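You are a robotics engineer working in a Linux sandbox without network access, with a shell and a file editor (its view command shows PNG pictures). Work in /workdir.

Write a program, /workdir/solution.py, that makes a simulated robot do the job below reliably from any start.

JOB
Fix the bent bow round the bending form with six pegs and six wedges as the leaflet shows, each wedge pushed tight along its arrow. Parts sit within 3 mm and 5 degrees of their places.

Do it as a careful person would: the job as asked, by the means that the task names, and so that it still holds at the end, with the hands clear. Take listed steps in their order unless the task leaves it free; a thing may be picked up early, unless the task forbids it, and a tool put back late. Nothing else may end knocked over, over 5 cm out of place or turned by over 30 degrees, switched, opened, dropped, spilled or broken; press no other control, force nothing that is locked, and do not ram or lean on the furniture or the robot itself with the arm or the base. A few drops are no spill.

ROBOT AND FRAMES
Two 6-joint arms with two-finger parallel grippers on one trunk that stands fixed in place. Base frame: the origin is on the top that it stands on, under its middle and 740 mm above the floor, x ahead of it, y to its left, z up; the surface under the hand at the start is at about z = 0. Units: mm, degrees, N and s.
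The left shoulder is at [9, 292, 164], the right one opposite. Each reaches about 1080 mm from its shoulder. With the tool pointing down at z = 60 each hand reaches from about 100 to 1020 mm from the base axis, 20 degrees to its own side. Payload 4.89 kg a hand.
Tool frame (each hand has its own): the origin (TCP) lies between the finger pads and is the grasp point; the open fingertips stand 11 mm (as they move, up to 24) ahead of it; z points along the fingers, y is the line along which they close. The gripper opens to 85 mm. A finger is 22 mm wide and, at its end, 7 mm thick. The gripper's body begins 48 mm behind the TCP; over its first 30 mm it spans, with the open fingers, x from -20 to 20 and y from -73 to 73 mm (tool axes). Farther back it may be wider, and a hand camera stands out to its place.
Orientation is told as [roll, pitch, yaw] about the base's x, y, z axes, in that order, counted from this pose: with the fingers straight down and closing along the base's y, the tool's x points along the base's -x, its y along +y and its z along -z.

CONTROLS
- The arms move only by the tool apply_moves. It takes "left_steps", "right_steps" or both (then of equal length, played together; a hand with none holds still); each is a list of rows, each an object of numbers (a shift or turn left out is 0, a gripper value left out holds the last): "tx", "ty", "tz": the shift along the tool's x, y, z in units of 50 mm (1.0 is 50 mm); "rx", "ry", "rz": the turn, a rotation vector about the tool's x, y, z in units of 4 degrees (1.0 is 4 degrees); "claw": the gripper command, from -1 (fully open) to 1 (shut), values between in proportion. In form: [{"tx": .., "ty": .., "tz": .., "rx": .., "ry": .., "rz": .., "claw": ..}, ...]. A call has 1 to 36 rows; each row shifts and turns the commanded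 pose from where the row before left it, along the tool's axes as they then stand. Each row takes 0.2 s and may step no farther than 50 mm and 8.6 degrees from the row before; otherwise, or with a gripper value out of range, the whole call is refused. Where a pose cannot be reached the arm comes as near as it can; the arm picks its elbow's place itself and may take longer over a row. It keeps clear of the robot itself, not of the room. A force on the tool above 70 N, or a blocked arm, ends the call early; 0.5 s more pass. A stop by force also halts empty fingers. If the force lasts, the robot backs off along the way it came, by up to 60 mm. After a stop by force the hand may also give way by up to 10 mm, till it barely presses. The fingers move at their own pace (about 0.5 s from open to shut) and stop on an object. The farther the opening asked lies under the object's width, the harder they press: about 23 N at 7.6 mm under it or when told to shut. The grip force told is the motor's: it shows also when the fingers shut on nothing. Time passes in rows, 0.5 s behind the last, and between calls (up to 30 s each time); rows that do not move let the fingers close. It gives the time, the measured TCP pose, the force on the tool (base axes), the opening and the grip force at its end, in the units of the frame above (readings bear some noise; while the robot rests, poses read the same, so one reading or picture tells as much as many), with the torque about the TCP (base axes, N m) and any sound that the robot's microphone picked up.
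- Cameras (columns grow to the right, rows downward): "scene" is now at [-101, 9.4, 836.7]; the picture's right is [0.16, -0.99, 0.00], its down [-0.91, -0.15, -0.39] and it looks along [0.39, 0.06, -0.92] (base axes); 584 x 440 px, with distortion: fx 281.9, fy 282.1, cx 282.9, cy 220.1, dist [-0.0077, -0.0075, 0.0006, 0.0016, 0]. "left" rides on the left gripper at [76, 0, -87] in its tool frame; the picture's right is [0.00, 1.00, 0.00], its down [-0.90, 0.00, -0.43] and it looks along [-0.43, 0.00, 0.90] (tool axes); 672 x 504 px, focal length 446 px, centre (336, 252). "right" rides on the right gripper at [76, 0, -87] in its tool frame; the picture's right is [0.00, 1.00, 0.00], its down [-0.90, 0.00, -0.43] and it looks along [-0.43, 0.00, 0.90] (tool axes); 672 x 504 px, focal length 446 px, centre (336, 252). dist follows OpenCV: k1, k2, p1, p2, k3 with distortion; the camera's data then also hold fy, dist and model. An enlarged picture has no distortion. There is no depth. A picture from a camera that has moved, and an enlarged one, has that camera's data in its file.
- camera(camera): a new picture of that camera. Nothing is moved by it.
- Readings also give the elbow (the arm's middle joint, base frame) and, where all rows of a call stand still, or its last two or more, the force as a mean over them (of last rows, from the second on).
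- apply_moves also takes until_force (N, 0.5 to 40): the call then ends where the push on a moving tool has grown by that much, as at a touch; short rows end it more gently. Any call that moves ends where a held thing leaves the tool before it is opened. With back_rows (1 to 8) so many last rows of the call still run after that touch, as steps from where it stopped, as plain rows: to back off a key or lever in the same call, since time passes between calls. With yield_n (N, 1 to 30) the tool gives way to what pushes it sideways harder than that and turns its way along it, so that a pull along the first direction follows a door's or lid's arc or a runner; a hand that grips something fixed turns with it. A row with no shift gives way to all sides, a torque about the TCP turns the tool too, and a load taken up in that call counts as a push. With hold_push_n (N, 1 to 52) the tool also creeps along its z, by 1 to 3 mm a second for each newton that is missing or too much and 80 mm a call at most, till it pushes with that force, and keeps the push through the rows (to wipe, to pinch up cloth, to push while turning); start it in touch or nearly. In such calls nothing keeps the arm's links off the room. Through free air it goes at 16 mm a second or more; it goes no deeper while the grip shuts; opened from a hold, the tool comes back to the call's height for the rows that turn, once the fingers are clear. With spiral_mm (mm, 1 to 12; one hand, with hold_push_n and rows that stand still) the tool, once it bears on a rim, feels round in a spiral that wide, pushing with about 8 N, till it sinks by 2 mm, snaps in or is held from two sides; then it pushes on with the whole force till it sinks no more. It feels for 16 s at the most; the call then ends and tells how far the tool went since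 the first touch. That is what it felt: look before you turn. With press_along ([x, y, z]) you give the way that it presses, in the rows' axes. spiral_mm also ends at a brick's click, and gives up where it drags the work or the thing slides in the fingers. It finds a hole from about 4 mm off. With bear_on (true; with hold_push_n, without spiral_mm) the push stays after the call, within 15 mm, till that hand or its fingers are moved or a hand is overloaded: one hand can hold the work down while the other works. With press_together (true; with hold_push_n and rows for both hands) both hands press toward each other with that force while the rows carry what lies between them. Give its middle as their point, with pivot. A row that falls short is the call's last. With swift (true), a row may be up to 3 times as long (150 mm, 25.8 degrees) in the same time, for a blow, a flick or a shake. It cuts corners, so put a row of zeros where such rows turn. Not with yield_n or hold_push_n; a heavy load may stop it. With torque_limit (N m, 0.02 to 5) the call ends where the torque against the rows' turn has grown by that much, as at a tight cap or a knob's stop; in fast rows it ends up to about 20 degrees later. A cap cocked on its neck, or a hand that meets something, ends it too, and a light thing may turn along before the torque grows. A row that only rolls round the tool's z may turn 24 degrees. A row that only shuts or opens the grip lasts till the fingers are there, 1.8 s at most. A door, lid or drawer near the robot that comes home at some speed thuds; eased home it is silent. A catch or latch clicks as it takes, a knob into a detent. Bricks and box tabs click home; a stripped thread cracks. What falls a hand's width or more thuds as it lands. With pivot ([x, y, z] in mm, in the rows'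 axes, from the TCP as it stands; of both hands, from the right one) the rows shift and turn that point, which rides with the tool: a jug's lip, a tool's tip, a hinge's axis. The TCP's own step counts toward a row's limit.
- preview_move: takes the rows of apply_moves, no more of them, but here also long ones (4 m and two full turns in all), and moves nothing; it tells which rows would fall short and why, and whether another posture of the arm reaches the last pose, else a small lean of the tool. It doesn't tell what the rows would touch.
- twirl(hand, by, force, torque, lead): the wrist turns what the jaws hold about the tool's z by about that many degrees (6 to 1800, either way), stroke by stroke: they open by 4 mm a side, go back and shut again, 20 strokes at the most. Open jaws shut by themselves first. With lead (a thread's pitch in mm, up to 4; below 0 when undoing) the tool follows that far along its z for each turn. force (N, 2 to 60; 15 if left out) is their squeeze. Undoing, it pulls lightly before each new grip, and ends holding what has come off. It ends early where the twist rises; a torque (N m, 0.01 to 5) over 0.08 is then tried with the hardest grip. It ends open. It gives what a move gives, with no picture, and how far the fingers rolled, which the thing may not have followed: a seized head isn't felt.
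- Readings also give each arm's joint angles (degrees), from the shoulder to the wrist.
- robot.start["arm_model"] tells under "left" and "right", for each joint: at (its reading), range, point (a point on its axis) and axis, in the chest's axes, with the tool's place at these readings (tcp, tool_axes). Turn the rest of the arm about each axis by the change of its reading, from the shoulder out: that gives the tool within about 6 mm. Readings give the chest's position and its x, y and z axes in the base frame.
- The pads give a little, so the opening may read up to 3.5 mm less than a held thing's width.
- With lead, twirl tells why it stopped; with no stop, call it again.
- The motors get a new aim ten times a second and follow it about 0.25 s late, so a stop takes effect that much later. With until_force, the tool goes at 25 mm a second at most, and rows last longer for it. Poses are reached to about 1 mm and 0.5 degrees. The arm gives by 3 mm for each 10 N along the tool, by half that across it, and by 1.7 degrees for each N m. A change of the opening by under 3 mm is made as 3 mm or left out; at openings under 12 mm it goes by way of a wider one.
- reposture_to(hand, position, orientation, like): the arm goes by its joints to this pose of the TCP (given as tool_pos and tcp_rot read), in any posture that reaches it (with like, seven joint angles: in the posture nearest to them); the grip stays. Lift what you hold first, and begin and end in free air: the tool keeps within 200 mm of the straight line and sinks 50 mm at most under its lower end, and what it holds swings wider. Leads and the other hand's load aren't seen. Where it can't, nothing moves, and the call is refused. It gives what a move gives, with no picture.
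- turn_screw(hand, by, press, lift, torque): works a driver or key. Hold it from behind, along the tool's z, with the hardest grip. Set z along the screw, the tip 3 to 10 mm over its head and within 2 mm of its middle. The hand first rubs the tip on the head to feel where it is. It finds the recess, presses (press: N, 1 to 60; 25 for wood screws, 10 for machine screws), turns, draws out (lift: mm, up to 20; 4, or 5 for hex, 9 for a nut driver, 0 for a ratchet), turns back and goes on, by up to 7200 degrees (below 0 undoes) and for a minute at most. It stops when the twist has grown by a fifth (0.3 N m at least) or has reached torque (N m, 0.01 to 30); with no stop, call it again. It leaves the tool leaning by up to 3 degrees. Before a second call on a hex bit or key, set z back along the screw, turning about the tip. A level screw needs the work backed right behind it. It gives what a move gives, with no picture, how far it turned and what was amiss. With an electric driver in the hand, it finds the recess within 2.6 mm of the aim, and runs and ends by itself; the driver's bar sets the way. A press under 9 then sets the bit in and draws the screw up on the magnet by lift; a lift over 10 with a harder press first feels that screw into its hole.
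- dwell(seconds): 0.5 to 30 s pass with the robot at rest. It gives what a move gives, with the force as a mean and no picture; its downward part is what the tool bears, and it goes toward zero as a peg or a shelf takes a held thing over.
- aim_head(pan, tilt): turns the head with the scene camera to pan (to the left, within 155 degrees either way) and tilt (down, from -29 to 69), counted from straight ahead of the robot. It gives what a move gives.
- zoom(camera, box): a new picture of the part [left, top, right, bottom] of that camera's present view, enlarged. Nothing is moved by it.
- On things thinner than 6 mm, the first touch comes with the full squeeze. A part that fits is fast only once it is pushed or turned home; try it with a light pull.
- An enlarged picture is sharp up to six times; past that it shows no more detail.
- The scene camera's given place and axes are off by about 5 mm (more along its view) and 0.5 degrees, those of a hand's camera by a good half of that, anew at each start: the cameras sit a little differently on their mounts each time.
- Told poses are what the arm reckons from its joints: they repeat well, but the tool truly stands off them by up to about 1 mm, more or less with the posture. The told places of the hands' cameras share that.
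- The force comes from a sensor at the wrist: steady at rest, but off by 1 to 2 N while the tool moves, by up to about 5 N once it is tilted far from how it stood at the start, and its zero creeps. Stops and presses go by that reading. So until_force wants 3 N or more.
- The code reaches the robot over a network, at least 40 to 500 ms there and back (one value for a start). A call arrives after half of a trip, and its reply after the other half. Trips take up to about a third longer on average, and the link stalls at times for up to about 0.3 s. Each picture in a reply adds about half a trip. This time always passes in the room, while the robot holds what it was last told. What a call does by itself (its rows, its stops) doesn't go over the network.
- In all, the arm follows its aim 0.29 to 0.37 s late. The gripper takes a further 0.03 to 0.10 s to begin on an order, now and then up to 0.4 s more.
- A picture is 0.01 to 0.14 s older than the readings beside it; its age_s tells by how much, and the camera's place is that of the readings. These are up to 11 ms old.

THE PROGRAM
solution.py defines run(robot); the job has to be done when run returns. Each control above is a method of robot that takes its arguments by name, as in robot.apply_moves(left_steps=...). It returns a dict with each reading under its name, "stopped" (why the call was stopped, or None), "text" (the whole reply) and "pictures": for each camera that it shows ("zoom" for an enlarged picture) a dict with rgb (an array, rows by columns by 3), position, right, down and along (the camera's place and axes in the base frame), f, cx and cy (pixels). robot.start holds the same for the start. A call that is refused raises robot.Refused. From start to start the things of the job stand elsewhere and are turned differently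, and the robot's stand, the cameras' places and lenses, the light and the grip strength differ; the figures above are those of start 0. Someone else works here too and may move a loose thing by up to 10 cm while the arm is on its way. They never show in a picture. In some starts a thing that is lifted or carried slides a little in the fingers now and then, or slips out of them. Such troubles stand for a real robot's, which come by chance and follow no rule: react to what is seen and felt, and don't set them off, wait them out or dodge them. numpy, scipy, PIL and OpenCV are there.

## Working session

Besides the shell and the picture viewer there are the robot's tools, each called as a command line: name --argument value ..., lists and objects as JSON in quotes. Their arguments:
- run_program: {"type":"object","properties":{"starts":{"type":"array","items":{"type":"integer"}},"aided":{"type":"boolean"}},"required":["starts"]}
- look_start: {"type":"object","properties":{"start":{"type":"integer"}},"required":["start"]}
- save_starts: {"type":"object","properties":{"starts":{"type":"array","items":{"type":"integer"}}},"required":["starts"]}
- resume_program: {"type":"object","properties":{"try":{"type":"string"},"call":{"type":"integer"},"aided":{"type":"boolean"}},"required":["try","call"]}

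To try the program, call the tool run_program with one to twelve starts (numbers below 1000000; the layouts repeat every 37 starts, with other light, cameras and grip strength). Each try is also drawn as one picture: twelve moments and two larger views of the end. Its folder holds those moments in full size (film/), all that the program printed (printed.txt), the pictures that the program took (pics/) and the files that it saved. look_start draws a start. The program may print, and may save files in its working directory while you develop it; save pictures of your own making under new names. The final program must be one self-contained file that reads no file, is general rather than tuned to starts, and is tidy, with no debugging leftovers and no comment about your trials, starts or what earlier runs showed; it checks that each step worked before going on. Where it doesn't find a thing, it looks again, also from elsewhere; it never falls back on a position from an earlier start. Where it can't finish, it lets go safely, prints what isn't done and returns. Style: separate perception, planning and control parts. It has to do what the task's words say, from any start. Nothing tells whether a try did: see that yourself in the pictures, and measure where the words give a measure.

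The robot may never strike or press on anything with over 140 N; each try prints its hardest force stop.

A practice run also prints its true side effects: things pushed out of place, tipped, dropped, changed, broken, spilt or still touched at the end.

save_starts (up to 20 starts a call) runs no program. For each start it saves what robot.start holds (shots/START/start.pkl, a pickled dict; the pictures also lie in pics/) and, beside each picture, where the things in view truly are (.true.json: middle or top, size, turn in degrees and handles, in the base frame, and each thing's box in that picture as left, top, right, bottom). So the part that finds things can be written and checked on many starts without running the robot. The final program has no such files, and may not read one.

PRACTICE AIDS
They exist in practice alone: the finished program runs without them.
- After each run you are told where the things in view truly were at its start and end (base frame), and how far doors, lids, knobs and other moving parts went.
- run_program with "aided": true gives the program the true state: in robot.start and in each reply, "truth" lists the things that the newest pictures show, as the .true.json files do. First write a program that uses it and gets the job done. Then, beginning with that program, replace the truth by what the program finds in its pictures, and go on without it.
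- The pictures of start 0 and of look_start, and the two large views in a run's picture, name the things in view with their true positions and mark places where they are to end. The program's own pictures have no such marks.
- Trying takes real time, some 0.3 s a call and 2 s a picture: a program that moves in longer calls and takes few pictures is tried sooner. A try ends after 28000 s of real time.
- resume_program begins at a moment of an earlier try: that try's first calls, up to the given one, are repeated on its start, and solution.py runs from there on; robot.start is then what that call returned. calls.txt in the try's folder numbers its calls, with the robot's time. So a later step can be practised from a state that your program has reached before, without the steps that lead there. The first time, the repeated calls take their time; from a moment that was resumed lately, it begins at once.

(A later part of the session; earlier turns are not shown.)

```bash
cd /workdir && wc -l src/*.py && cat src/00_head.py src/10_geometry.py
```

```text
    42 src/00_head.py
   414 src/10_geometry.py
   212 src/20_perception.py
   117 src/22_board.py
   233 src/24_bench.py
    60 src/26_close.py
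   386 src/30_planning.py
   155 src/40_control.py
   594 src/50_job.py
  2213 total
"""Wedge a bent bow round a bending form.

The leaflet's steps are: lay the bow round the form, set the six pegs, drive
the three wedges on the left and then the three on the right.

The file has five parts:
  geometry    the shapes of the parts and of the hand, and the ways to hold a part
  perception  finds the board and the parts by fitting their shapes to pictures
  planning    the arms' reach, clear routes and the choice of part, arm and grip
  control     the hands and the cameras
  the job     the steps; each is checked, and taken up again if it has not worked

Lengths are in mm, angles in degrees, forces in N; a pose is a 4 x 4 matrix.
"""

import contextlib
import itertools
from collections import namedtuple

import cv2
import numpy as np
from scipy import ndimage
from scipy.optimize import least_squares
from scipy.spatial.transform import Rotation


class Trouble(Exception):
    """A step did not work out; it may be tried again."""


class NoWay(Trouble):
    """A pose cannot be reached from here."""


class Lost(Trouble):
    """A part is not where it should be, and has to be looked for near `place`."""

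    def __init__(self, shape, place, what):
        super().__init__(f"the {shape.name} {what}")
        self.shape, self.place = shape, place


# =============================================================================
# Geometry: poses, the shapes of the parts and the ways to hold them
# =============================================================================

def shift(x=0.0, y=0.0, z=0.0):
    pose = np.eye(4)
    pose[:3, 3] = x, y, z
    return pose


def turn(x=0.0, y=0.0, z=0.0):
    """The pose for a rotation vector."""
    pose = np.eye(4)
    pose[:3, :3] = Rotation.from_rotvec([x, y, z], degrees=True).as_matrix()
    return pose


def step_pose(six):
    """The pose for three shifts and a rotation vector."""
    return shift(*six[:3]) @ turn(*six[3:])


def level(x, y, z, yaw):
    """An upright pose."""
    return shift(x, y, z) @ turn(z=yaw)


def inverse(pose):
    return np.linalg.inv(pose)


def carry(pose, points):
    """Points of a pose's own frame, in the frame that the pose is given in."""
    return np.asarray(points, float) @ pose[:3, :3].T + pose[:3, 3]


def place_of(pose):
    return pose[:3, 3]


def yaw_of(pose):
    return np.degrees(np.arctan2(pose[1, 0], pose[0, 0]))


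def tilt_of(pose):
    """The angle between a pose's z axis and the vertical, up or down."""
    return np.degrees(np.arccos(min(1.0, abs(pose[2, 2]))))


def rotation_of(pose):
    return Rotation.from_matrix(pose[:3, :3]).as_rotvec(degrees=True)


def apart(a, b):
    """The distance between two poses as seen from above."""
    return np.linalg.norm(a[:2, 3] - b[:2, 3])


def difference(a, b):
    """The distance and the angle between two poses."""
    between = inverse(a) @ b
    return np.linalg.norm(place_of(between)), np.linalg.norm(rotation_of(between))


def wrap(angle):
    return (angle + 180.0) % 360.0 - 180.0


def unit(vectors):
    return vectors / np.maximum(np.linalg.norm(vectors, axis=-1, keepdims=True), 1e-9)


def circle(angles):
    """Level unit vectors."""
    angles = np.radians(angles)
    return np.stack([np.cos(angles), np.sin(angles), np.zeros_like(angles)], -1)


def lattice(xs, ys, zs):
    """All points with these coordinates."""
    return np.stack(np.meshgrid(xs, ys, zs, indexing="ij"), -1).reshape(-1, 3).astype(float)


def oblong(low, high):
    return np.array([(low[0], low[1]), (high[0], low[1]), (high[0], high[1]), (low[0], high[1])])


def outward_normals(outline):
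    sides = unit(np.roll(outline, -1, 0) - outline)
    return np.c_[sides[:, 1], -sides[:, 0], np.zeros(len(sides))]


class Solid:
    """A convex prism, as the planes of its faces. The arms keep `margin` off it."""

    def __init__(self, pose, outline, bottom, top, margin=0.0):
        outline = np.asarray(outline, float)[:, :2]
        outward = outward_normals(outline)
        self.normals = np.vstack([outward, (0, 0, 1), (0, 0, -1)]) @ pose[:3, :3].T
        self.offsets = (np.r_[(outward[:, :2] * outline).sum(1), top, -bottom]
                        + self.normals @ place_of(pose))
        self.top = max(carry(pose, np.c_[outline, np.full(len(outline), z)])[:, 2].max()
                       for z in (bottom, top))
        self.margin = margin

    def distance(self, points):
        return (points @ self.normals.T - self.offsets).max(-1)

    def blocks(self, eye, points, grown):
        """Which points it hides from the eye, when grown by so much."""
        slopes = (points - eye) @ self.normals.T + 1e-9
        meets = (self.offsets + grown - self.normals @ eye) / slopes
        enters = np.where(slopes < 0, meets, 0.0).max(-1)
        return enters < np.where(slopes > 0, meets, 1.0).min(-1).clip(max=1.0)


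class Rod:
    """A link of the robot: a capsule, or one for each pose of a track."""

    top, margin = np.inf, 0.0

    def __init__(self, start, end, radius):
        self.start, self.end, self.radius = np.asarray(start), np.asarray(end), radius

    def distance(self, points):
        axis = (self.end - self.start)[..., None, :]
        offsets = points - self.start[..., None, :]
        share = ((offsets * axis).sum(-1) / (axis * axis).sum(-1)).clip(0, 1)
        return np.linalg.norm(offsets - share[..., None] * axis, axis=-1) - self.radius

    def blocks(self, eye, points, grown):
        """Which points it hides from the eye, when grown by so much."""
        sight, axis = unit(points - eye), self.end - self.start
        start, axis = (vector - (vector * sight).sum(-1, keepdims=True) * sight
                       for vector in (self.start - eye, axis))
        share = (-(start * axis).sum(-1) / ((axis * axis).sum(-1) + 1e-9)).clip(0, 1)
        depth = ((self.start + share[..., None] * (self.end - self.start) - eye) * sight).sum(-1)
        depth = depth.clip(0, np.linalg.norm(points - eye, axis=-1))
        return self.distance(eye + sight * depth[..., None]) < grown


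class Shape:
    """An upright prism with chamfered rims, as points along its edges.

    Each point has the direction of its edge and the normals of the two faces
    that meet there. The origin lies at half height.
    """

    def __init__(self, name, outline, height, chamfer, spacing, pieces=None):
        outline = np.array(outline, float)[:, :2]
        self.name, self.height, self.pieces = name, height, pieces or [outline]
        outward = outward_normals(outline)
        before = np.roll(outward, 1, 0)
        mitre = (outward + before) / (1 + (outward * before).sum(1, keepdims=True))
        up = np.tile([0.0, 0.0, 1.0], (len(outline), 1))
        corners = np.c_[outline, np.zeros(len(outline))]
        wall = up * (height / 2 - chamfer)
        edges = [(corners - wall, corners + wall, before, outward)]
        for sense in (1, -1):
            bevel = unit(outward + sense * up)
            rim = corners - chamfer * mitre + sense * up * height / 2
            for ring, face in ((rim, sense * up), (corners + sense * wall, outward)):
                edges.append((ring, np.roll(ring, -1, 0), face, bevel))
        samples = []
        for start, end, one, other in zip(*(np.vstack(part) for part in zip(*edges))):
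            count = max(1, round(np.linalg.norm(end - start) / spacing))
            for share in (np.arange(count) + 0.5) / count:
                samples.append((start + share * (end - start), unit(end - start), one, other))
        self.points, self.tangents, self.faces, self.other_faces = map(np.array, zip(*samples))
        self.sharp = (self.faces * self.other_faces).sum(1) < 0.8
        self.centre = (self.points.min(0) + self.points.max(0)) / 2
        self.sparse = self.points[np.unique(np.round(self.points / 9), axis=0,
                                            return_index=True)[1]]

    def edges(self, pose, eye, creases=False):
        """Points on the outline (or the creases) seen from eye, and the way out across it."""
        points = carry(pose, self.points)
        axes = pose[:3, :3].T
        sight = unit(points - eye)
        one, other = self.faces @ axes, self.other_faces @ axes
        sees_one, sees_other = (one * sight).sum(1) < 0, (other * sight).sum(1) < 0
        chosen = (sees_one & sees_other & self.sharp) if creases else (sees_one != sees_other)
        points, facing = points[chosen], (one + other)[chosen]
        across = np.cross(self.tangents[chosen] @ axes, sight[chosen])
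        plain = np.linalg.norm(across, axis=1) > 0.25
        across = unit(across) * np.sign((across * facing).sum(1, keepdims=True))
        return points[plain], across[plain]

    def solids(self, pose, margin=0.0):
        return [Solid(pose, piece, -self.height / 2, self.height / 2, margin)
                for piece in self.pieces]


# ---- the parts
# The bow and the board have their origin at the centre of the arc and x toward
# the crown; the wedge has x toward its thin end.

BOW_INNER, BOW_OUTER, BOW_LEG = 100.2, 114.2, 95.0
BOW_MIDDLE = (BOW_INNER + BOW_OUTER) / 2
WEDGE_LENGTH, WEDGE_THICK, WEDGE_THIN = 60.0, 18.0, 4.0
WEDGE_TAPER = np.degrees(np.arctan((WEDGE_THICK - WEDGE_THIN) / 2 / WEDGE_LENGTH))
PEG_RADIUS = 8.0


def u_line(radius, leg, step=10):
    """A half circle with a straight leg at each end."""
    arc = circle(np.arange(-90, 91, step))[:, :2] * radius
    return np.vstack([(-leg, -radius), arc, (-leg, radius)])


def bow_shape():
    outline = np.vstack([u_line(BOW_OUTER, BOW_LEG), u_line(BOW_INNER, BOW_LEG)[::-1]])
    outer, inner = u_line(BOW_OUTER, BOW_LEG, 15), u_line(BOW_INNER, BOW_LEG, 15)
    pieces = list(np.stack([outer[:-1], outer[1:], inner[1:], inner[:-1]], 1))
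    return Shape("bow", outline, 20.0, 0.6, 7.0, pieces)


BOW = bow_shape()
WEDGE = Shape("wedge", [(-30, -9), (30, -2), (30, 2), (-30, 9)], 22.0, 0.5, 2.5)
PEG = Shape("peg", circle(np.arange(0, 360, 15)) * PEG_RADIUS, 68.0, 1.5, 3.0,
            [circle(np.arange(0, 360, 30)) * PEG_RADIUS * 1.03])
BLOCK = Shape("peg block", oblong((-72.5, -47.5), (72.5, 47.5)), 26.0, 1.5, 6.0)
LEAFLET = Shape("leaflet", oblong((-150, -210), (150, 210)), 3.0, 0.5, 12.0)
ARROW_HEAD = Shape("arrow", [(0, -5), (11.8, 0), (0, 5)], 0.1, 0.01, 0.8)

BLOCK_SLOTS = lattice((-50, 0, 50), (-25, 25), [6.0])  # where the pegs' feet stand

# ---- the board

BOARD_TOP, FORM_TOP, HOLE_DEPTH = 30.0, 54.0, 25.0
BOARD_OUTLINE, FORM_OUTLINE = oblong((-123, -170), (161, 170)), u_line(100.0, 90.0, 15)
HOLE_RADIUS, SCREW_RADIUS, HOLE_OFFSET = 7.9, 4.4, 18.7
SCREWS = np.vstack([lattice((-110.2, 148.2), (-157.8, 157.8), [BOARD_TOP + 0.6]),
                    lattice([-50], (-50, 50), [FORM_TOP + 0.6]), [(50, 0, FORM_TOP + 0.6)]])
BOW_SEAT = shift(z=BOARD_TOP + BOW.height / 2)
DRAWN_ADVANCE = 26.1  # how far past its peg the leaflet draws a wedge's tip

WedgeState = namedtuple("WedgeState", "advance gap swing")


class Station:
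    """One hole of the board with its arrow.

    The frame lies on the board at the bow's outer face with x along the arrow;
    the hole is on the side that `side` (1 left, -1 right) gives for -y.
    """

    def __init__(self, name, side, angle, down_leg=0.0):
        self.name, self.side, self.on_leg = name, side, down_leg > 0
        self.lean = 15.0 if angle < 45 else 0.0  # of the hand, off the leaflet behind the crown
        self.frame = (turn(z=side * angle) @ shift(BOW_OUTER, side * down_leg, BOARD_TOP)
                      @ turn(z=side * 90))
        self.hole = carry(self.frame, (0, -side * HOLE_OFFSET, 0))
        self.peg = shift(*self.hole) @ shift(z=PEG.height / 2 - HOLE_DEPTH)
        self.drawn = WedgeState(DRAWN_ADVANCE, 0.0, 0.0 if self.on_leg else -1.4)
        along, out = (13.4, 37.6) if self.on_leg else (12.9, 38.1)
        self.arrow = self.frame @ level(along, -side * out, 0.1, side * self.drawn.swing)

    def wedge_at(self, advance, gap, swing):
        """A wedge's pose, its tip `advance` past the peg and `gap` off the bow,
        its thick end swung out by `swing`."""
        return (self.frame @ shift(advance, -self.side * gap, WEDGE.height / 2)
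                @ turn(z=self.side * (swing + WEDGE_TAPER))
                @ shift(-WEDGE_LENGTH / 2, -self.side * WEDGE_THIN / 2))

    def state_of(self, wedge):
        local = inverse(self.frame) @ wedge
        x, y, _ = carry(local, (WEDGE_LENGTH / 2, self.side * WEDGE_THIN / 2, 0))
        return WedgeState(x, -self.side * y, self.side * yaw_of(local) - WEDGE_TAPER)


# On each side the crown comes first, to seat the bow, and the leg before the
# shoulder, whose wedge would lie in its way.
STATIONS = [Station(f"{word} {name}", side, *where)
            for word, side in (("left", 1), ("right", -1))
            for name, where in (("crown", (21.4,)), ("leg", (90.0, 58.4)), ("shoulder", (71.4,)))]
HOLES = np.array([station.hole for station in STATIONS]) - (0, 0, 1.0)

# ---- the hand, in its tool frame

FINGERS_DOWN = turn(y=180)
FINGERTIP, FINGER_HALF_WIDTH, PAD_DEPTH, FULL_OPENING = 24.0, 11.0, 8.0, 85.0
PAD = shift(z=FINGERTIP - PAD_DEPTH)  # the part of the pads that holds
HAND_CAMERA = shift(76, 0, -87) @ turn(y=-25.4) @ turn(z=90)
CAMERA_BOXES = [((20, -28, -122), (100, 28, -80)), ((-57, -28, -125), (-20, 28, -80))]


def hand_down(x, y, z, yaw):
    """A tool pose with the fingers straight down; the camera looks on toward `yaw`."""
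    return level(x, y, z, yaw) @ FINGERS_DOWN


def gripper_boxes(opening):
    """The gripper as boxes (low corner, high corner)."""
    tip, half = np.interp(opening, (20, 40, 60, 85), (FINGERTIP, 22.5, 19, 11)), opening / 2
    widest = np.interp(opening, (0, 60), (65, 73))
    one_side = [((-11, half, tip - 6), (11, half + 7, tip)),
                ((-11, half, tip - 24), (11, half + 14, tip - 6)),
                ((-11, half, tip - 40), (11, half + 20, tip - 24)),
                ((-16, half, tip - 65), (16, min(half + 42, widest), tip - 40)),
                ((-20, 0, -85), (20, widest, max(-48, tip - 65)))]
    return one_side + [((a[0], -b[1], a[2]), (b[0], -a[1], b[2])) for a, b in one_side]


def gripper_solids(tool, opening):
    return [Solid(tool, oblong(low, high), low[2], high[2]) for low, high in gripper_boxes(opening)]


# ---- how parts rest, and how they can be held

Grip = namedtuple("Grip", "pose opening width")
Posture = namedtuple("Posture", "shape rest alike shifting turning", defaults=((), ()))
Posture.__doc__ = """A way to rest: the pose over the spot, and the turns that leave it looking
the same. With the `shifting` grips it can be put elsewhere as it lies. `turning` has pairs of
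another posture and the grips that lead to it; the posture that the part is used in has none.
Grips are given in the spot's frame."""


def grips(x, y, low, heading, leans, width, room=7.0):
    """Grips at (x, y) that close across `heading`, their lowest corner at `low`.

    The wrist leans toward the heading. Each comes with the camera on either side.
    """
    found = []
    for lean, flip in itertools.product(leans, (180, 0)):
        cos, sin, _ = circle(abs(lean))
        pad = level(x, y, low + PAD_DEPTH * cos + FINGER_HALF_WIDTH * sin, heading)
        found.append(Grip(pad @ turn(y=lean) @ turn(z=flip) @ FINGERS_DOWN @ inverse(PAD),
                          width + 2 * room, width))
    return found


def joined(lists):
    return list(itertools.chain.from_iterable(lists))


def bow_grips(angle, leans=(0,), down_leg=0.0):
    """Grips across the bow, so far round from its crown."""
    x, y, _ = circle(angle) * BOW_MIDDLE
    return grips(x - down_leg, y, 3.0, angle + 90, leans, BOW_OUTER - BOW_INNER, 9.0)


def wedge_grips(x, face, leans=(0,), low=4.0, room=7.0):
    """Grips with one pad flat on a face; the other bears on its rear edge."""
    rear = max(x - FINGER_HALF_WIDTH, -WEDGE_LENGTH / 2)
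    slope = np.tan(np.radians(WEDGE_TAPER))
    return grips(x, -face * (x - rear) * slope, low, -face * WEDGE_TAPER, leans,
                 (WEDGE_THICK + WEDGE_THIN) / 2 - 2 * rear * slope, room)


def end_grips(length):
    """Grips from end to end, for what lies along a wall. Wide-open fingers are shorter."""
    return joined(grips(0, (front + rear) / 2, -3.0, 90 + np.degrees((front - rear) / length),
                        [0], length, 6.0)
                  for front, rear in itertools.product((0, 8, -8), repeat=2))


LEANS = (0, 20, -20, 40, -40)
BOW_FLAT = Posture(BOW, shift(z=10), (0,), joined(
    [bow_grips(angle, LEANS[:3]) for angle in (0, 30, -30, 60, -60, 85, -85)]
    + [bow_grips(angle, LEANS[:3], 25) for angle in (90, -90)]))
PEG_UPRIGHT = Posture(PEG, shift(z=34), range(0, 180, 30), grips(0, 0, 50, 0, LEANS, 16))
PEG_LYING = Posture(PEG, shift(z=8) @ turn(y=90), (0, 180),
                    joined(grips(x, 0, 2, 0, LEANS[:3], 16) for x in (0, 26)) + end_grips(68),
                    [(PEG_UPRIGHT,
                      joined(grips(x, 0, 2, 0, (45, 55), 16, 10) for x in (16, 24, 2)))])
WEDGE_UPRIGHT = Posture(WEDGE, shift(z=11), (0,), end_grips(WEDGE_LENGTH) + joined(
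    wedge_grips(x, face, LEANS, low) for x in (-12, -26, 4) for face, low in ((1, 4), (-1, 10))))
WEDGE_ON_END = Posture(WEDGE, shift(z=30) @ turn(y=-90), (0, 180),
                       grips(0, 0, 20, 90, LEANS[:3], 22),
                       [(WEDGE_UPRIGHT, grips(-5, 0, 12, 0, (-45,), 15, 9))])
WEDGE_ON_SIDE = Posture(WEDGE, shift(z=5.46) @ turn(y=WEDGE_TAPER) @ turn(x=90), (0,),
                        joined(grips(x, 0, 2, 0, LEANS[:3], 22) for x in (-8, -28, 12))
                        + end_grips(WEDGE_LENGTH),
                        [(WEDGE_ON_END, joined(grips(x, 0, 2, 0, (50, 40), 22) for x in (-6, 4)))])
WEDGE_ON_TIP = Posture(WEDGE, shift(z=30) @ turn(y=90), (0, 180), grips(0, 0, 30, 90, [0], 22),
                       [(WEDGE_UPRIGHT, grips(5.5, 0, 33, 0, (45, 35, 55), 17)),
                        (WEDGE_ON_SIDE, grips(0, 9.5, 30, 90, (40, 30), 22))])
BLOCK_FLAT = Posture(BLOCK, shift(z=13), (0, 180))
LEAFLET_LEANING = Posture(LEAFLET, shift(z=132) @ turn(y=-60), (0,))

POSTURES = {BOW: [BOW_FLAT], PEG: [PEG_UPRIGHT, PEG_LYING], BLOCK: [BLOCK_FLAT],
            WEDGE: [WEDGE_UPRIGHT, WEDGE_ON_SIDE, WEDGE_ON_END, WEDGE_ON_TIP],
            LEAFLET: [LEAFLET_LEANING]}


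class Part:
    """A thing at rest. `spot` is the frame on the surface under it."""

    def __init__(self, posture, spot):
        self.posture, self.spot, self.shape = posture, spot, posture.shape
        self.pose = spot @ posture.rest
        self.solids = self.shape.solids(self.pose, margin=1.5)

    @property
    def centre(self):
        return carry(self.pose, self.shape.centre)

    def is_like(self, other):
        return self.posture is other.posture and apart(self.spot, other.spot) < 12


def resting(posture, pose):
    """The part that is at a pose in a posture."""
    return Part(posture, pose @ inverse(posture.rest))


def leaning(shape, pose):
    """A part at any pose, in the posture that this is nearest to."""
    alike = [pose @ turn(z=roll) @ turn(x=flip) for flip in (0, 180)
             for roll in (range(0, 360, 3) if shape is PEG else [0])]
    return resting(*max(itertools.product(POSTURES[shape], alike),
                        key=lambda pair: pair[1][2, :3] @ pair[0].rest[2, :3]))
```

```bash
cd /workdir && cat src/30_planning.py
```

```text
# =============================================================================
# Planning: the arms' reach, clear routes and choices of grip
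# =============================================================================

TRUNK = [Rod((0, 0, 0), (-65, 0, 330), 27), Rod((-65, 0, 330), (-110, 0, 900), 27),
         Solid(shift(), circle(np.arange(0, 360, 30)) * 58, 0, 40),
         Solid(shift(), oblong((-130, -35), (35, 35)), 0, 90),
         Solid(shift(), oblong((-130, -34), (77, 34)), 88, 106)]
MOST_TWIST = 172.0


class Arm:
    """One arm's geometry. All of its methods take tool poses, one or a stack."""

    def __init__(self, model, chest):
        base, shoulder, _, elbow, wrist, bend, flange = np.array(model["point"]) + chest
        across, along = np.array(model["axis"])[[1, 6]]
        self.base, self.side = base, np.sign(base[1])
        self.shoulder_offset = abs((shoulder - base) @ across)
        self.wrist_offset = abs((bend - base) @ across)
        self.upper_arm = np.linalg.norm(np.cross(elbow - shoulder, across))
        self.forearm = np.linalg.norm(np.cross(wrist - elbow, across))
        self.wrist_link = np.linalg.norm(np.cross(flange - bend, along))
        self.hand = abs((model["tcp"] + chest - bend) @ along)

    def posture(self, tools):
        """Whether poses are in reach, the hand's turn, and where the joints are."""
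        centre = tools[..., :3, 3] - self.hand * tools[..., :3, 2]
        out = centre - self.base
        radius = np.hypot(out[..., 0], out[..., 1])
        heading = np.degrees(np.arctan2(out[..., 1], out[..., 0])
                             + self.side * np.arcsin(np.minimum(1, self.wrist_offset / radius)))
        ahead, left = circle(heading), circle(heading + 90)
        link = unit(np.cross(tools[..., :3, 2], left))
        twist = np.degrees(np.arctan2(-(link * tools[..., :3, 1]).sum(-1),
                                      -(link * tools[..., :3, 0]).sum(-1)))
        bend = centre - self.wrist_link * link
        forward, up = ((bend - self.base) * ahead).sum(-1), bend[..., 2] - self.base[2]
        span = np.hypot(forward, up)
        rise = np.arctan2(up, forward) + np.arccos(np.clip(
            (self.upper_arm ** 2 + span ** 2 - self.forearm ** 2) / (2 * self.upper_arm * span),
            -1, 1))
        upper = self.upper_arm * (np.cos(rise)[..., None] * ahead
                                  + np.sin(rise)[..., None] * (0, 0, 1))
        inward = -self.side * left
        shoulder = self.base + self.shoulder_offset * inward
        reached = ((radius > self.wrist_offset + 25) & (np.abs(twist) < MOST_TWIST)
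                   & (span > 148) & (span < self.upper_arm + self.forearm - 15))
        return reached, heading + twist, (shoulder, shoulder + upper, self.base + upper,
                                          bend - self.wrist_offset * inward, bend, centre)

    def links(self, tools):
        """The arm as rods, from its base out."""
        joints = self.posture(tools)[2]
        base = np.broadcast_to(self.base, joints[0].shape)
        chain = (base * (1, 1, 0), base, *joints, tools[..., :3, 3] - 100 * tools[..., :3, 2])
        return [Rod(*ends, radius) for *ends, radius
                in zip(chain, chain[1:], (76, 70, 60, 62, 48, 46, 46, 44))]

    def as_obstacles(self, tool):
        return self.links(tool) + [Solid(tool, oblong((-57, -73), (100, 73)), -125, FINGERTIP)]

    def coordinates(self, tool):
        """A pose as place, lean and yaw, the yaw counted on the way the wrist turns."""
        axis = np.cross((0, 0, -1.0), tool[:3, 2])
        lean = unit(axis) * np.degrees(np.arctan2(np.linalg.norm(axis), -tool[2, 2]))
        yaw = yaw_of(inverse(turn(*lean)) @ tool @ FINGERS_DOWN)
        wound = self.posture(tool)[1]
        return np.r_[place_of(tool), lean[:2], wound + wrap(yaw - wound)]


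def track_through(stops, pace, turn_pace):
    """The poses on straight lines between stops, which are given as coordinates."""
    rows = []
    for a, b in zip(stops, stops[1:]):
        turning = np.linalg.norm((b - a)[3:5]) + abs(b[5] - a[5])
        count = np.ceil(max(np.linalg.norm((b - a)[:3]) / pace, turning / turn_pace, 1))
        rows.extend(np.linspace(a, b, int(count) + 1)[1:])
    rows, track = np.array(rows), np.tile(np.eye(4), (len(rows), 1, 1))
    lean = Rotation.from_rotvec(rows[:, [3, 4, 5]] * (1, 1, 0), degrees=True)
    yaw = Rotation.from_rotvec(rows[:, [3, 4, 5]] * (0, 0, 1), degrees=True)
    track[:, :3, :3], track[:, :3, 3] = (lean * yaw).as_matrix(), rows[:, :3]
    return track @ FINGERS_DOWN


def hand_points(opening, load=None):
    """Points on the hand, and on a part that it holds, in the tool frame."""
    clouds = [] if load is None else [carry(load.pose, load.shape.sparse)]
    for low, high in gripper_boxes(opening) + CAMERA_BOXES:
        spacing = 8 if low[2] > -20 else 22
        points = lattice(*(np.linspace(a, b, int(np.ceil((b - a) / spacing)) + 1)
                           for a, b in zip(low, high)))
        clouds.append(points[(np.isclose(points, low) | np.isclose(points, high)).sum(1) >= 2])
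    return np.vstack(clouds)


def clearance(arm, tools, body, obstacles):
    """For each pose, how far the hand and arm stay from the obstacles and each other."""
    links = arm.links(tools)
    points = body @ tools[:, :3, :3].transpose(0, 2, 1) + tools[:, None, :3, 3]
    shares = np.linspace(0, 1, 5)[:, None, None]
    beads = np.concatenate([rod.start + shares * (rod.end - rod.start) for rod in links[2:]])
    points = np.concatenate([beads.transpose(1, 0, 2), points], axis=1)
    radii = np.r_[np.repeat([rod.radius for rod in links[2:]], len(shares)), np.zeros(len(body))]
    beyond_forearm = slice(3 * len(shares), None)
    gaps = np.full(points.shape[:2], np.inf)
    for rod in links[:3]:
        gaps[:, beyond_forearm] = np.minimum(gaps[:, beyond_forearm],
                                             rod.distance(points[:, beyond_forearm]))
    for obstacle in obstacles:
        low = points[..., 2] - radii < obstacle.top + 30
        gaps[low] = np.minimum(gaps[low], obstacle.distance(points[low]) - obstacle.margin)
    return np.where(arm.posture(tools)[0], (gaps - radii).min(1), -np.inf)


def detours(arm, start, goal):
    """Lists of stops that lead from one pose to another, the likeliest first.

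    They go straight, or up and over, or up and on an arc round the arm's base.
    """
    a, b = arm.coordinates(start), arm.coordinates(goal)
    yield [a, b]
    first, last = (np.degrees(np.arctan2(*(end[:3] - arm.base)[1::-1])) for end in (a, b))
    headings = np.linspace(first, last, 2 + int(abs(last - first) // 25))
    for z in np.arange(min(a[2], b[2]), max(420, a[2] + 1, b[2] + 1), 45):
        over_a, over_b = (np.r_[end[:2], max(z, end[2]), end[3:]] for end in (a, b))
        yield [a, over_a, over_b, b]
        for radius in (400, 320, 500, 600):
            arc = np.linspace(a, b, len(headings))
            arc[:, :3] = arm.base * (1, 1, 0) + radius * circle(headings) + (0, 0, z)
            yield [a, over_a, *arc, over_b, b]


def clear_routes(arm, start, goal, body, obstacles):
    """Routes that keep well off the obstacles, or as far off as their ends do."""
    ends = np.array([start, goal])
    at_ends = np.nan_to_num(clearance(arm, ends, body, obstacles), neginf=0.0)
    tight = []
    for stops in detours(arm, start, goal):
        track = track_through(stops, 16, 6)
        if np.abs(np.diff(arm.posture(track)[1])).max(initial=0) > 90:
            continue
        away = np.linalg.norm(track[:, None, :3, 3] - ends[:, :3, 3], axis=2)
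        allowed = (at_ends - 1 + 0.2 * np.maximum(away - 60, 0)).min(1)
        gaps = clearance(arm, track, body, obstacles)
        if (gaps >= np.minimum(allowed, 14)).all():
            yield stops
        elif (gaps >= np.minimum(allowed, 4)).all():
            tight.append(stops)
    yield from tight


def way_out(tool):
    """The poses by which a hand leaves a grip: up between the jaws, then back along them."""
    closing = tool[:3, 1]
    lifted = shift(*30 * unit((0, 0, 1) - closing * closing[2])) @ tool
    return [lifted, lifted @ shift(z=-55)]


def way_in(arm, tool):
    """The way out of a grip, backward, as a track."""
    stops = [arm.coordinates(pose) for pose in way_out(tool)[::-1] + [tool]]
    return np.concatenate([[way_out(tool)[-1]], track_through(stops, 15, 6)])


def rest_pose(arm):
    """Where a hand waits: off to its own side."""
    x, y, _ = arm.base + 380 * circle(arm.side * 140)
    return hand_down(x, y, 340, arm.side * 120)


def robot_beside(resting_arm):
    """What stands in the way of the other arm."""
    return TRUNK + resting_arm.as_obstacles(rest_pose(resting_arm))


def share_in_view(arm, tool, points, robot):
    """How many of the points the camera of a shut hand would see."""
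    camera = tool @ HAND_CAMERA
    x, y, depth = carry(inverse(camera), points).T
    seen = (np.abs(x) < 0.7 * depth) & (np.abs(y) < 0.52 * depth)
    for solid in gripper_solids(tool, 0) + arm.links(tool) + robot:
        seen &= ~solid.blocks(place_of(camera), points, 1.0)
    return seen.mean()


def overlooks(arm, points, robot, others, room=15):
    """Poses for looking down on some points, with the share of them in view; the best first."""
    centre = points.mean(0)
    facing = np.degrees(np.arctan2(*(centre - arm.base)[1::-1]))
    poses = np.array([hand_down(*(centre - circle(facing + yaw) * back * z)[:2], z, facing + yaw)
                      for yaw in (0, 30, -30, 60, -60, 90, -90, 135, -135, 180)
                      for z in (235, 290) for back in (0.2, 0.5, 0.8)])
    poses = poses[clearance(arm, poses, hand_points(0), robot + others) > room]
    return sorted(((pose, share_in_view(arm, pose, points, robot)) for pose in poses),
                  key=lambda pair: -round(pair[1], 1))


# ---- choosing a grip

Load = namedtuple("Load", "shape pose")
Load.__doc__ = "A part in the hand, with its pose in the tool frame."
Move = namedtuple("Move", "arm part grip take target parked")
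Move.__doc__ = """Taking a part with the tool at `take` and bringing it to the pose `target`.
That is its place on the board, unless it is only `parked` there."""


class Planner:
    """Chooses which part to take, with which arm and by which grip.

    The grips and parking places of the moves in `spent` are not offered again.
    """

    def __init__(self, bench, arms, spent):
        self.bench, self.arms, self.spent = bench, arms, spent

    def robot(self, arm):
        """The rest of the robot, while an arm is at work."""
        return robot_beside(self.arms[arm is self.arms[0]])

    def is_spent(self, move):
        return any(old.arm is move.arm and max(difference(old.take, move.take)) < 6
                   or old.parked and max(difference(old.target, move.target)) < 6
                   for old in self.spent)

    def takes(self, arm, part, part_grips, but=None, least=0.5):
        """The grips that are free, each with its tool pose and a cost."""
        others = self.bench.room()[1:] + self.bench.things(but or part) + self.robot(arm)
        under = [other for other in others if other.top < part.spot[2, 3] + 1]
        beside = [other for other in others if other not in under]
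        for grip, yaw in itertools.product(part_grips, part.posture.alike):
            tool = part.spot @ turn(z=yaw) @ grip.pose
            body = hand_points(grip.opening)
            if clearance(arm, tool[None], body, [self.bench.top] + under)[0] > 1:
                gap = clearance(arm, way_in(arm, tool), body, beside).min()
                if gap > least:
                    yield grip, tool, 12 * max(0, 10 - gap) + 2 * tilt_of(tool) + grip.width

    def can_give(self, move):
        """Whether the hand can bring the part of a move to its target."""
        load = Load(move.part.shape, inverse(move.take) @ move.part.pose)
        way = way_in(move.arm, move.target @ inverse(load.pose))
        robot = self.robot(move.arm)
        things, room = self.bench.things(move.part), self.bench.room() + robot
        beside_target = room + things if move.parked else room
        empty, laden = hand_points(move.grip.opening), hand_points(move.grip.width, load)
        lifting = clearance(move.arm, way_in(move.arm, move.take), laden, robot)
        return (lifting.min() > min(1, lifting[-1] - 1)
                and clearance(move.arm, way, empty, beside_target).min() > 1
                and clearance(move.arm, way[:1], laden, room + things)[0] > 1
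                and any(clear_routes(move.arm, way_out(move.take)[-1], way[0], laden,
                                     room + things)))

    def free_poses(self, part, posture):
        """Where a part could be put down: a wedge on the form, the rest on the table."""
        bench, yaws = self.bench, np.arange(0, 360, 30)
        if part.shape is WEDGE:
            yield from (bench.board @ level(0, 0, FORM_TOP, yaw) @ posture.rest for yaw in yaws)
            return
        spots = bench.spots(40).reshape(-1, 3)
        spots = spots[np.argsort(np.linalg.norm(spots - place_of(part.spot), axis=1))]
        others = bench.room()[1:] + bench.things(part) + joined(map(self.robot, self.arms))
        room, used = 25 if part.shape is BOW else 80, []
        for spot in spots[:400]:
            if all(np.linalg.norm(spot - other) > 100 for other in used):
                for pose in (level(*spot, yaw) @ posture.rest for yaw in yaws):
                    points = carry(pose, part.shape.sparse)
                    if (bench.on_table(points, room).all()
                            and all(other.distance(points).min() > room for other in others)):
                        used.append(spot)
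                        yield pose

    def parking(self, part, posture, final_grips):
        """Poses to put a part down in, from which it can be taken on with ease."""
        onward = joined(each for _, each in posture.turning) or final_grips[:2]
        usable = (pose for pose in self.free_poses(part, posture) if any(
            any(self.takes(arm, resting(posture, pose), onward, but=part, least=5))
            for arm in self.arms))
        return [pose @ turn(x=flip) for pose in itertools.islice(usable, 36) for flip in (0, 180)]

    def options(self, part, goals, parked, part_grips):
        """Moves by some grips, each with a cost; `parked` is the posture to park in, if any."""
        final_grips = [grip for grip, _ in goals]
        free = [(arm, *take) for arm in self.arms for take in self.takes(arm, part, part_grips)]
        targets = self.parking(part, parked, final_grips) if free and parked else []
        for arm, grip, take, cost in free:
            cost += 0.3 * np.linalg.norm(place_of(part.spot) - arm.base)
            if not parked:
                rank = [each is grip for each in final_grips].index(True)
                targets, cost = goals[rank][1], cost + 25 * rank
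            for target in targets:
                give = target @ inverse(part.pose) @ take
                if give[2, 2] < -0.4 and max(difference(target, part.pose)) > 10:
                    turning = abs(arm.posture(give)[1] - arm.posture(take)[1])
                    yield (cost + 0.1 * turning + 0.1 * apart(give, take),
                           Move(arm, part, grip, take, target, bool(parked)))

    def moves(self, shape, goals, busy_arm):
        """The moves that bring a part of this shape on toward its place, the best first.

        `goals` are pairs of a grip and the poses that it can bring the part to. What
        lies on the board comes first, then what needs no regrasp.
        """
        for on_board, rank in itertools.product((True, False), range(4)):
            options = joined(self.options(part, goals, *way) for part in self.bench.all_of(shape)
                             if self.bench.on_board(part.centre) == on_board
                             for way in ways_on(part.posture, goals)[rank:rank + 1])
            options.sort(key=lambda option: option[0] + 40 * (option[1].arm is not busy_arm))
            for _, move in options:
                if not self.is_spent(move) and self.can_give(move):
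                    yield move


def ways_on(posture, goals):
    """How a part can get on from a posture, the best way first: straight to its place,
    parked in a better posture, or parked as it lies where it is easier to take."""
    straight = [] if posture.turning else [grip for grip, _ in goals]
    return [(None, straight), *posture.turning, (posture, posture.shifting)]


def bow_goals(board):
    """The bow is laid down forward of its seat, leaving room for the inner finger."""
    return [(grip, [board @ shift(x=26 + abs(angle) / 5) @ BOW_SEAT])
            for angle in (0, 15, -15, 30, -30) for grip in bow_grips(angle)]


def peg_goals(board, station):
    """A peg is held from above and may go into its hole at any turn."""
    targets = [board @ station.peg @ turn(z=yaw) for yaw in range(0, 360, 30)]
    return [(grip, targets) for grip in PEG_UPRIGHT.shifting[:2]]


def wedge_path(station):
    """The states that a wedge goes through from where it is put down.

    It starts swung out, with room for a finger between it and the bow.
    """
    if station.on_leg:
        states = (0, 2.0, 21), (8, 1.0, 10), (14, 0.8, 4), (20, 0.5, 0), (24, 0.3, 0)
    else:
        states = (1, 1.8, 18), (10, 0.7, 10), (16, 0.3, 5), (21, 0.2, 1), (24, 0.8, -2)
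    return [WedgeState(*state) for state in states]


def on_path(station, advance):
    """The state on a wedge's path that has this advance."""
    advances, gaps, swings = np.transpose(wedge_path(station))
    return WedgeState(advance, np.interp(advance, advances, gaps),
                      np.interp(advance, advances, swings))


def can_push(station, state):
    """Whether a wedge lies so that a push takes it between its peg and the bow."""
    _, gap, swing = on_path(station, state.advance)
    return -8 < state.advance < 35 and abs(state.gap - gap) < 4 and abs(state.swing - swing) < 11


def wedge_goals(board, station):
    """A wedge is held by its thick end and put down at the start of its path."""
    target = board @ station.wedge_at(*wedge_path(station)[0])
    return [(wedge_grips(-29, station.side, [station.lean], low=7)[0], [target])]


def behind_wedge(station, state):
    """The shut hand at a wedge's thick end, in the board's frame."""
    outward = -station.side * (7 if station.on_leg else 5)
    lean = np.interp(state.advance, (10, 21), (station.lean, 0))
    top_edge = station.wedge_at(*state) @ shift(-WEDGE_LENGTH / 2, outward, WEDGE.height / 2)
    return (top_edge @ turn(y=lean) @ shift(-FINGER_HALF_WIDTH, 0, FINGERTIP + 5 - WEDGE.height)
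            @ turn(x=180))


def on_wedge(station, state):
    """The shut hand on top of a wedge's thick end, in the board's frame."""
    return (station.wedge_at(*state) @ shift(4 - WEDGE_LENGTH / 2, 0, WEDGE.height / 2 + FINGERTIP)
            @ turn(x=180))


def pushing_track(station, state):
    """The shut hand's poses that take a wedge from a state to the end of its path."""
    first = behind_wedge(station, on_path(station, state.advance))
    rear = carry(inverse(first) @ station.wedge_at(*state), WEDGE.sparse)[:, 0].min()
    onward = [each for each in wedge_path(station) if each.advance > state.advance + 2]
    return [first @ shift(x=rear - FINGER_HALF_WIDTH - room) for room in (4, 0)] + [
        behind_wedge(station, each) for each in onward]
```

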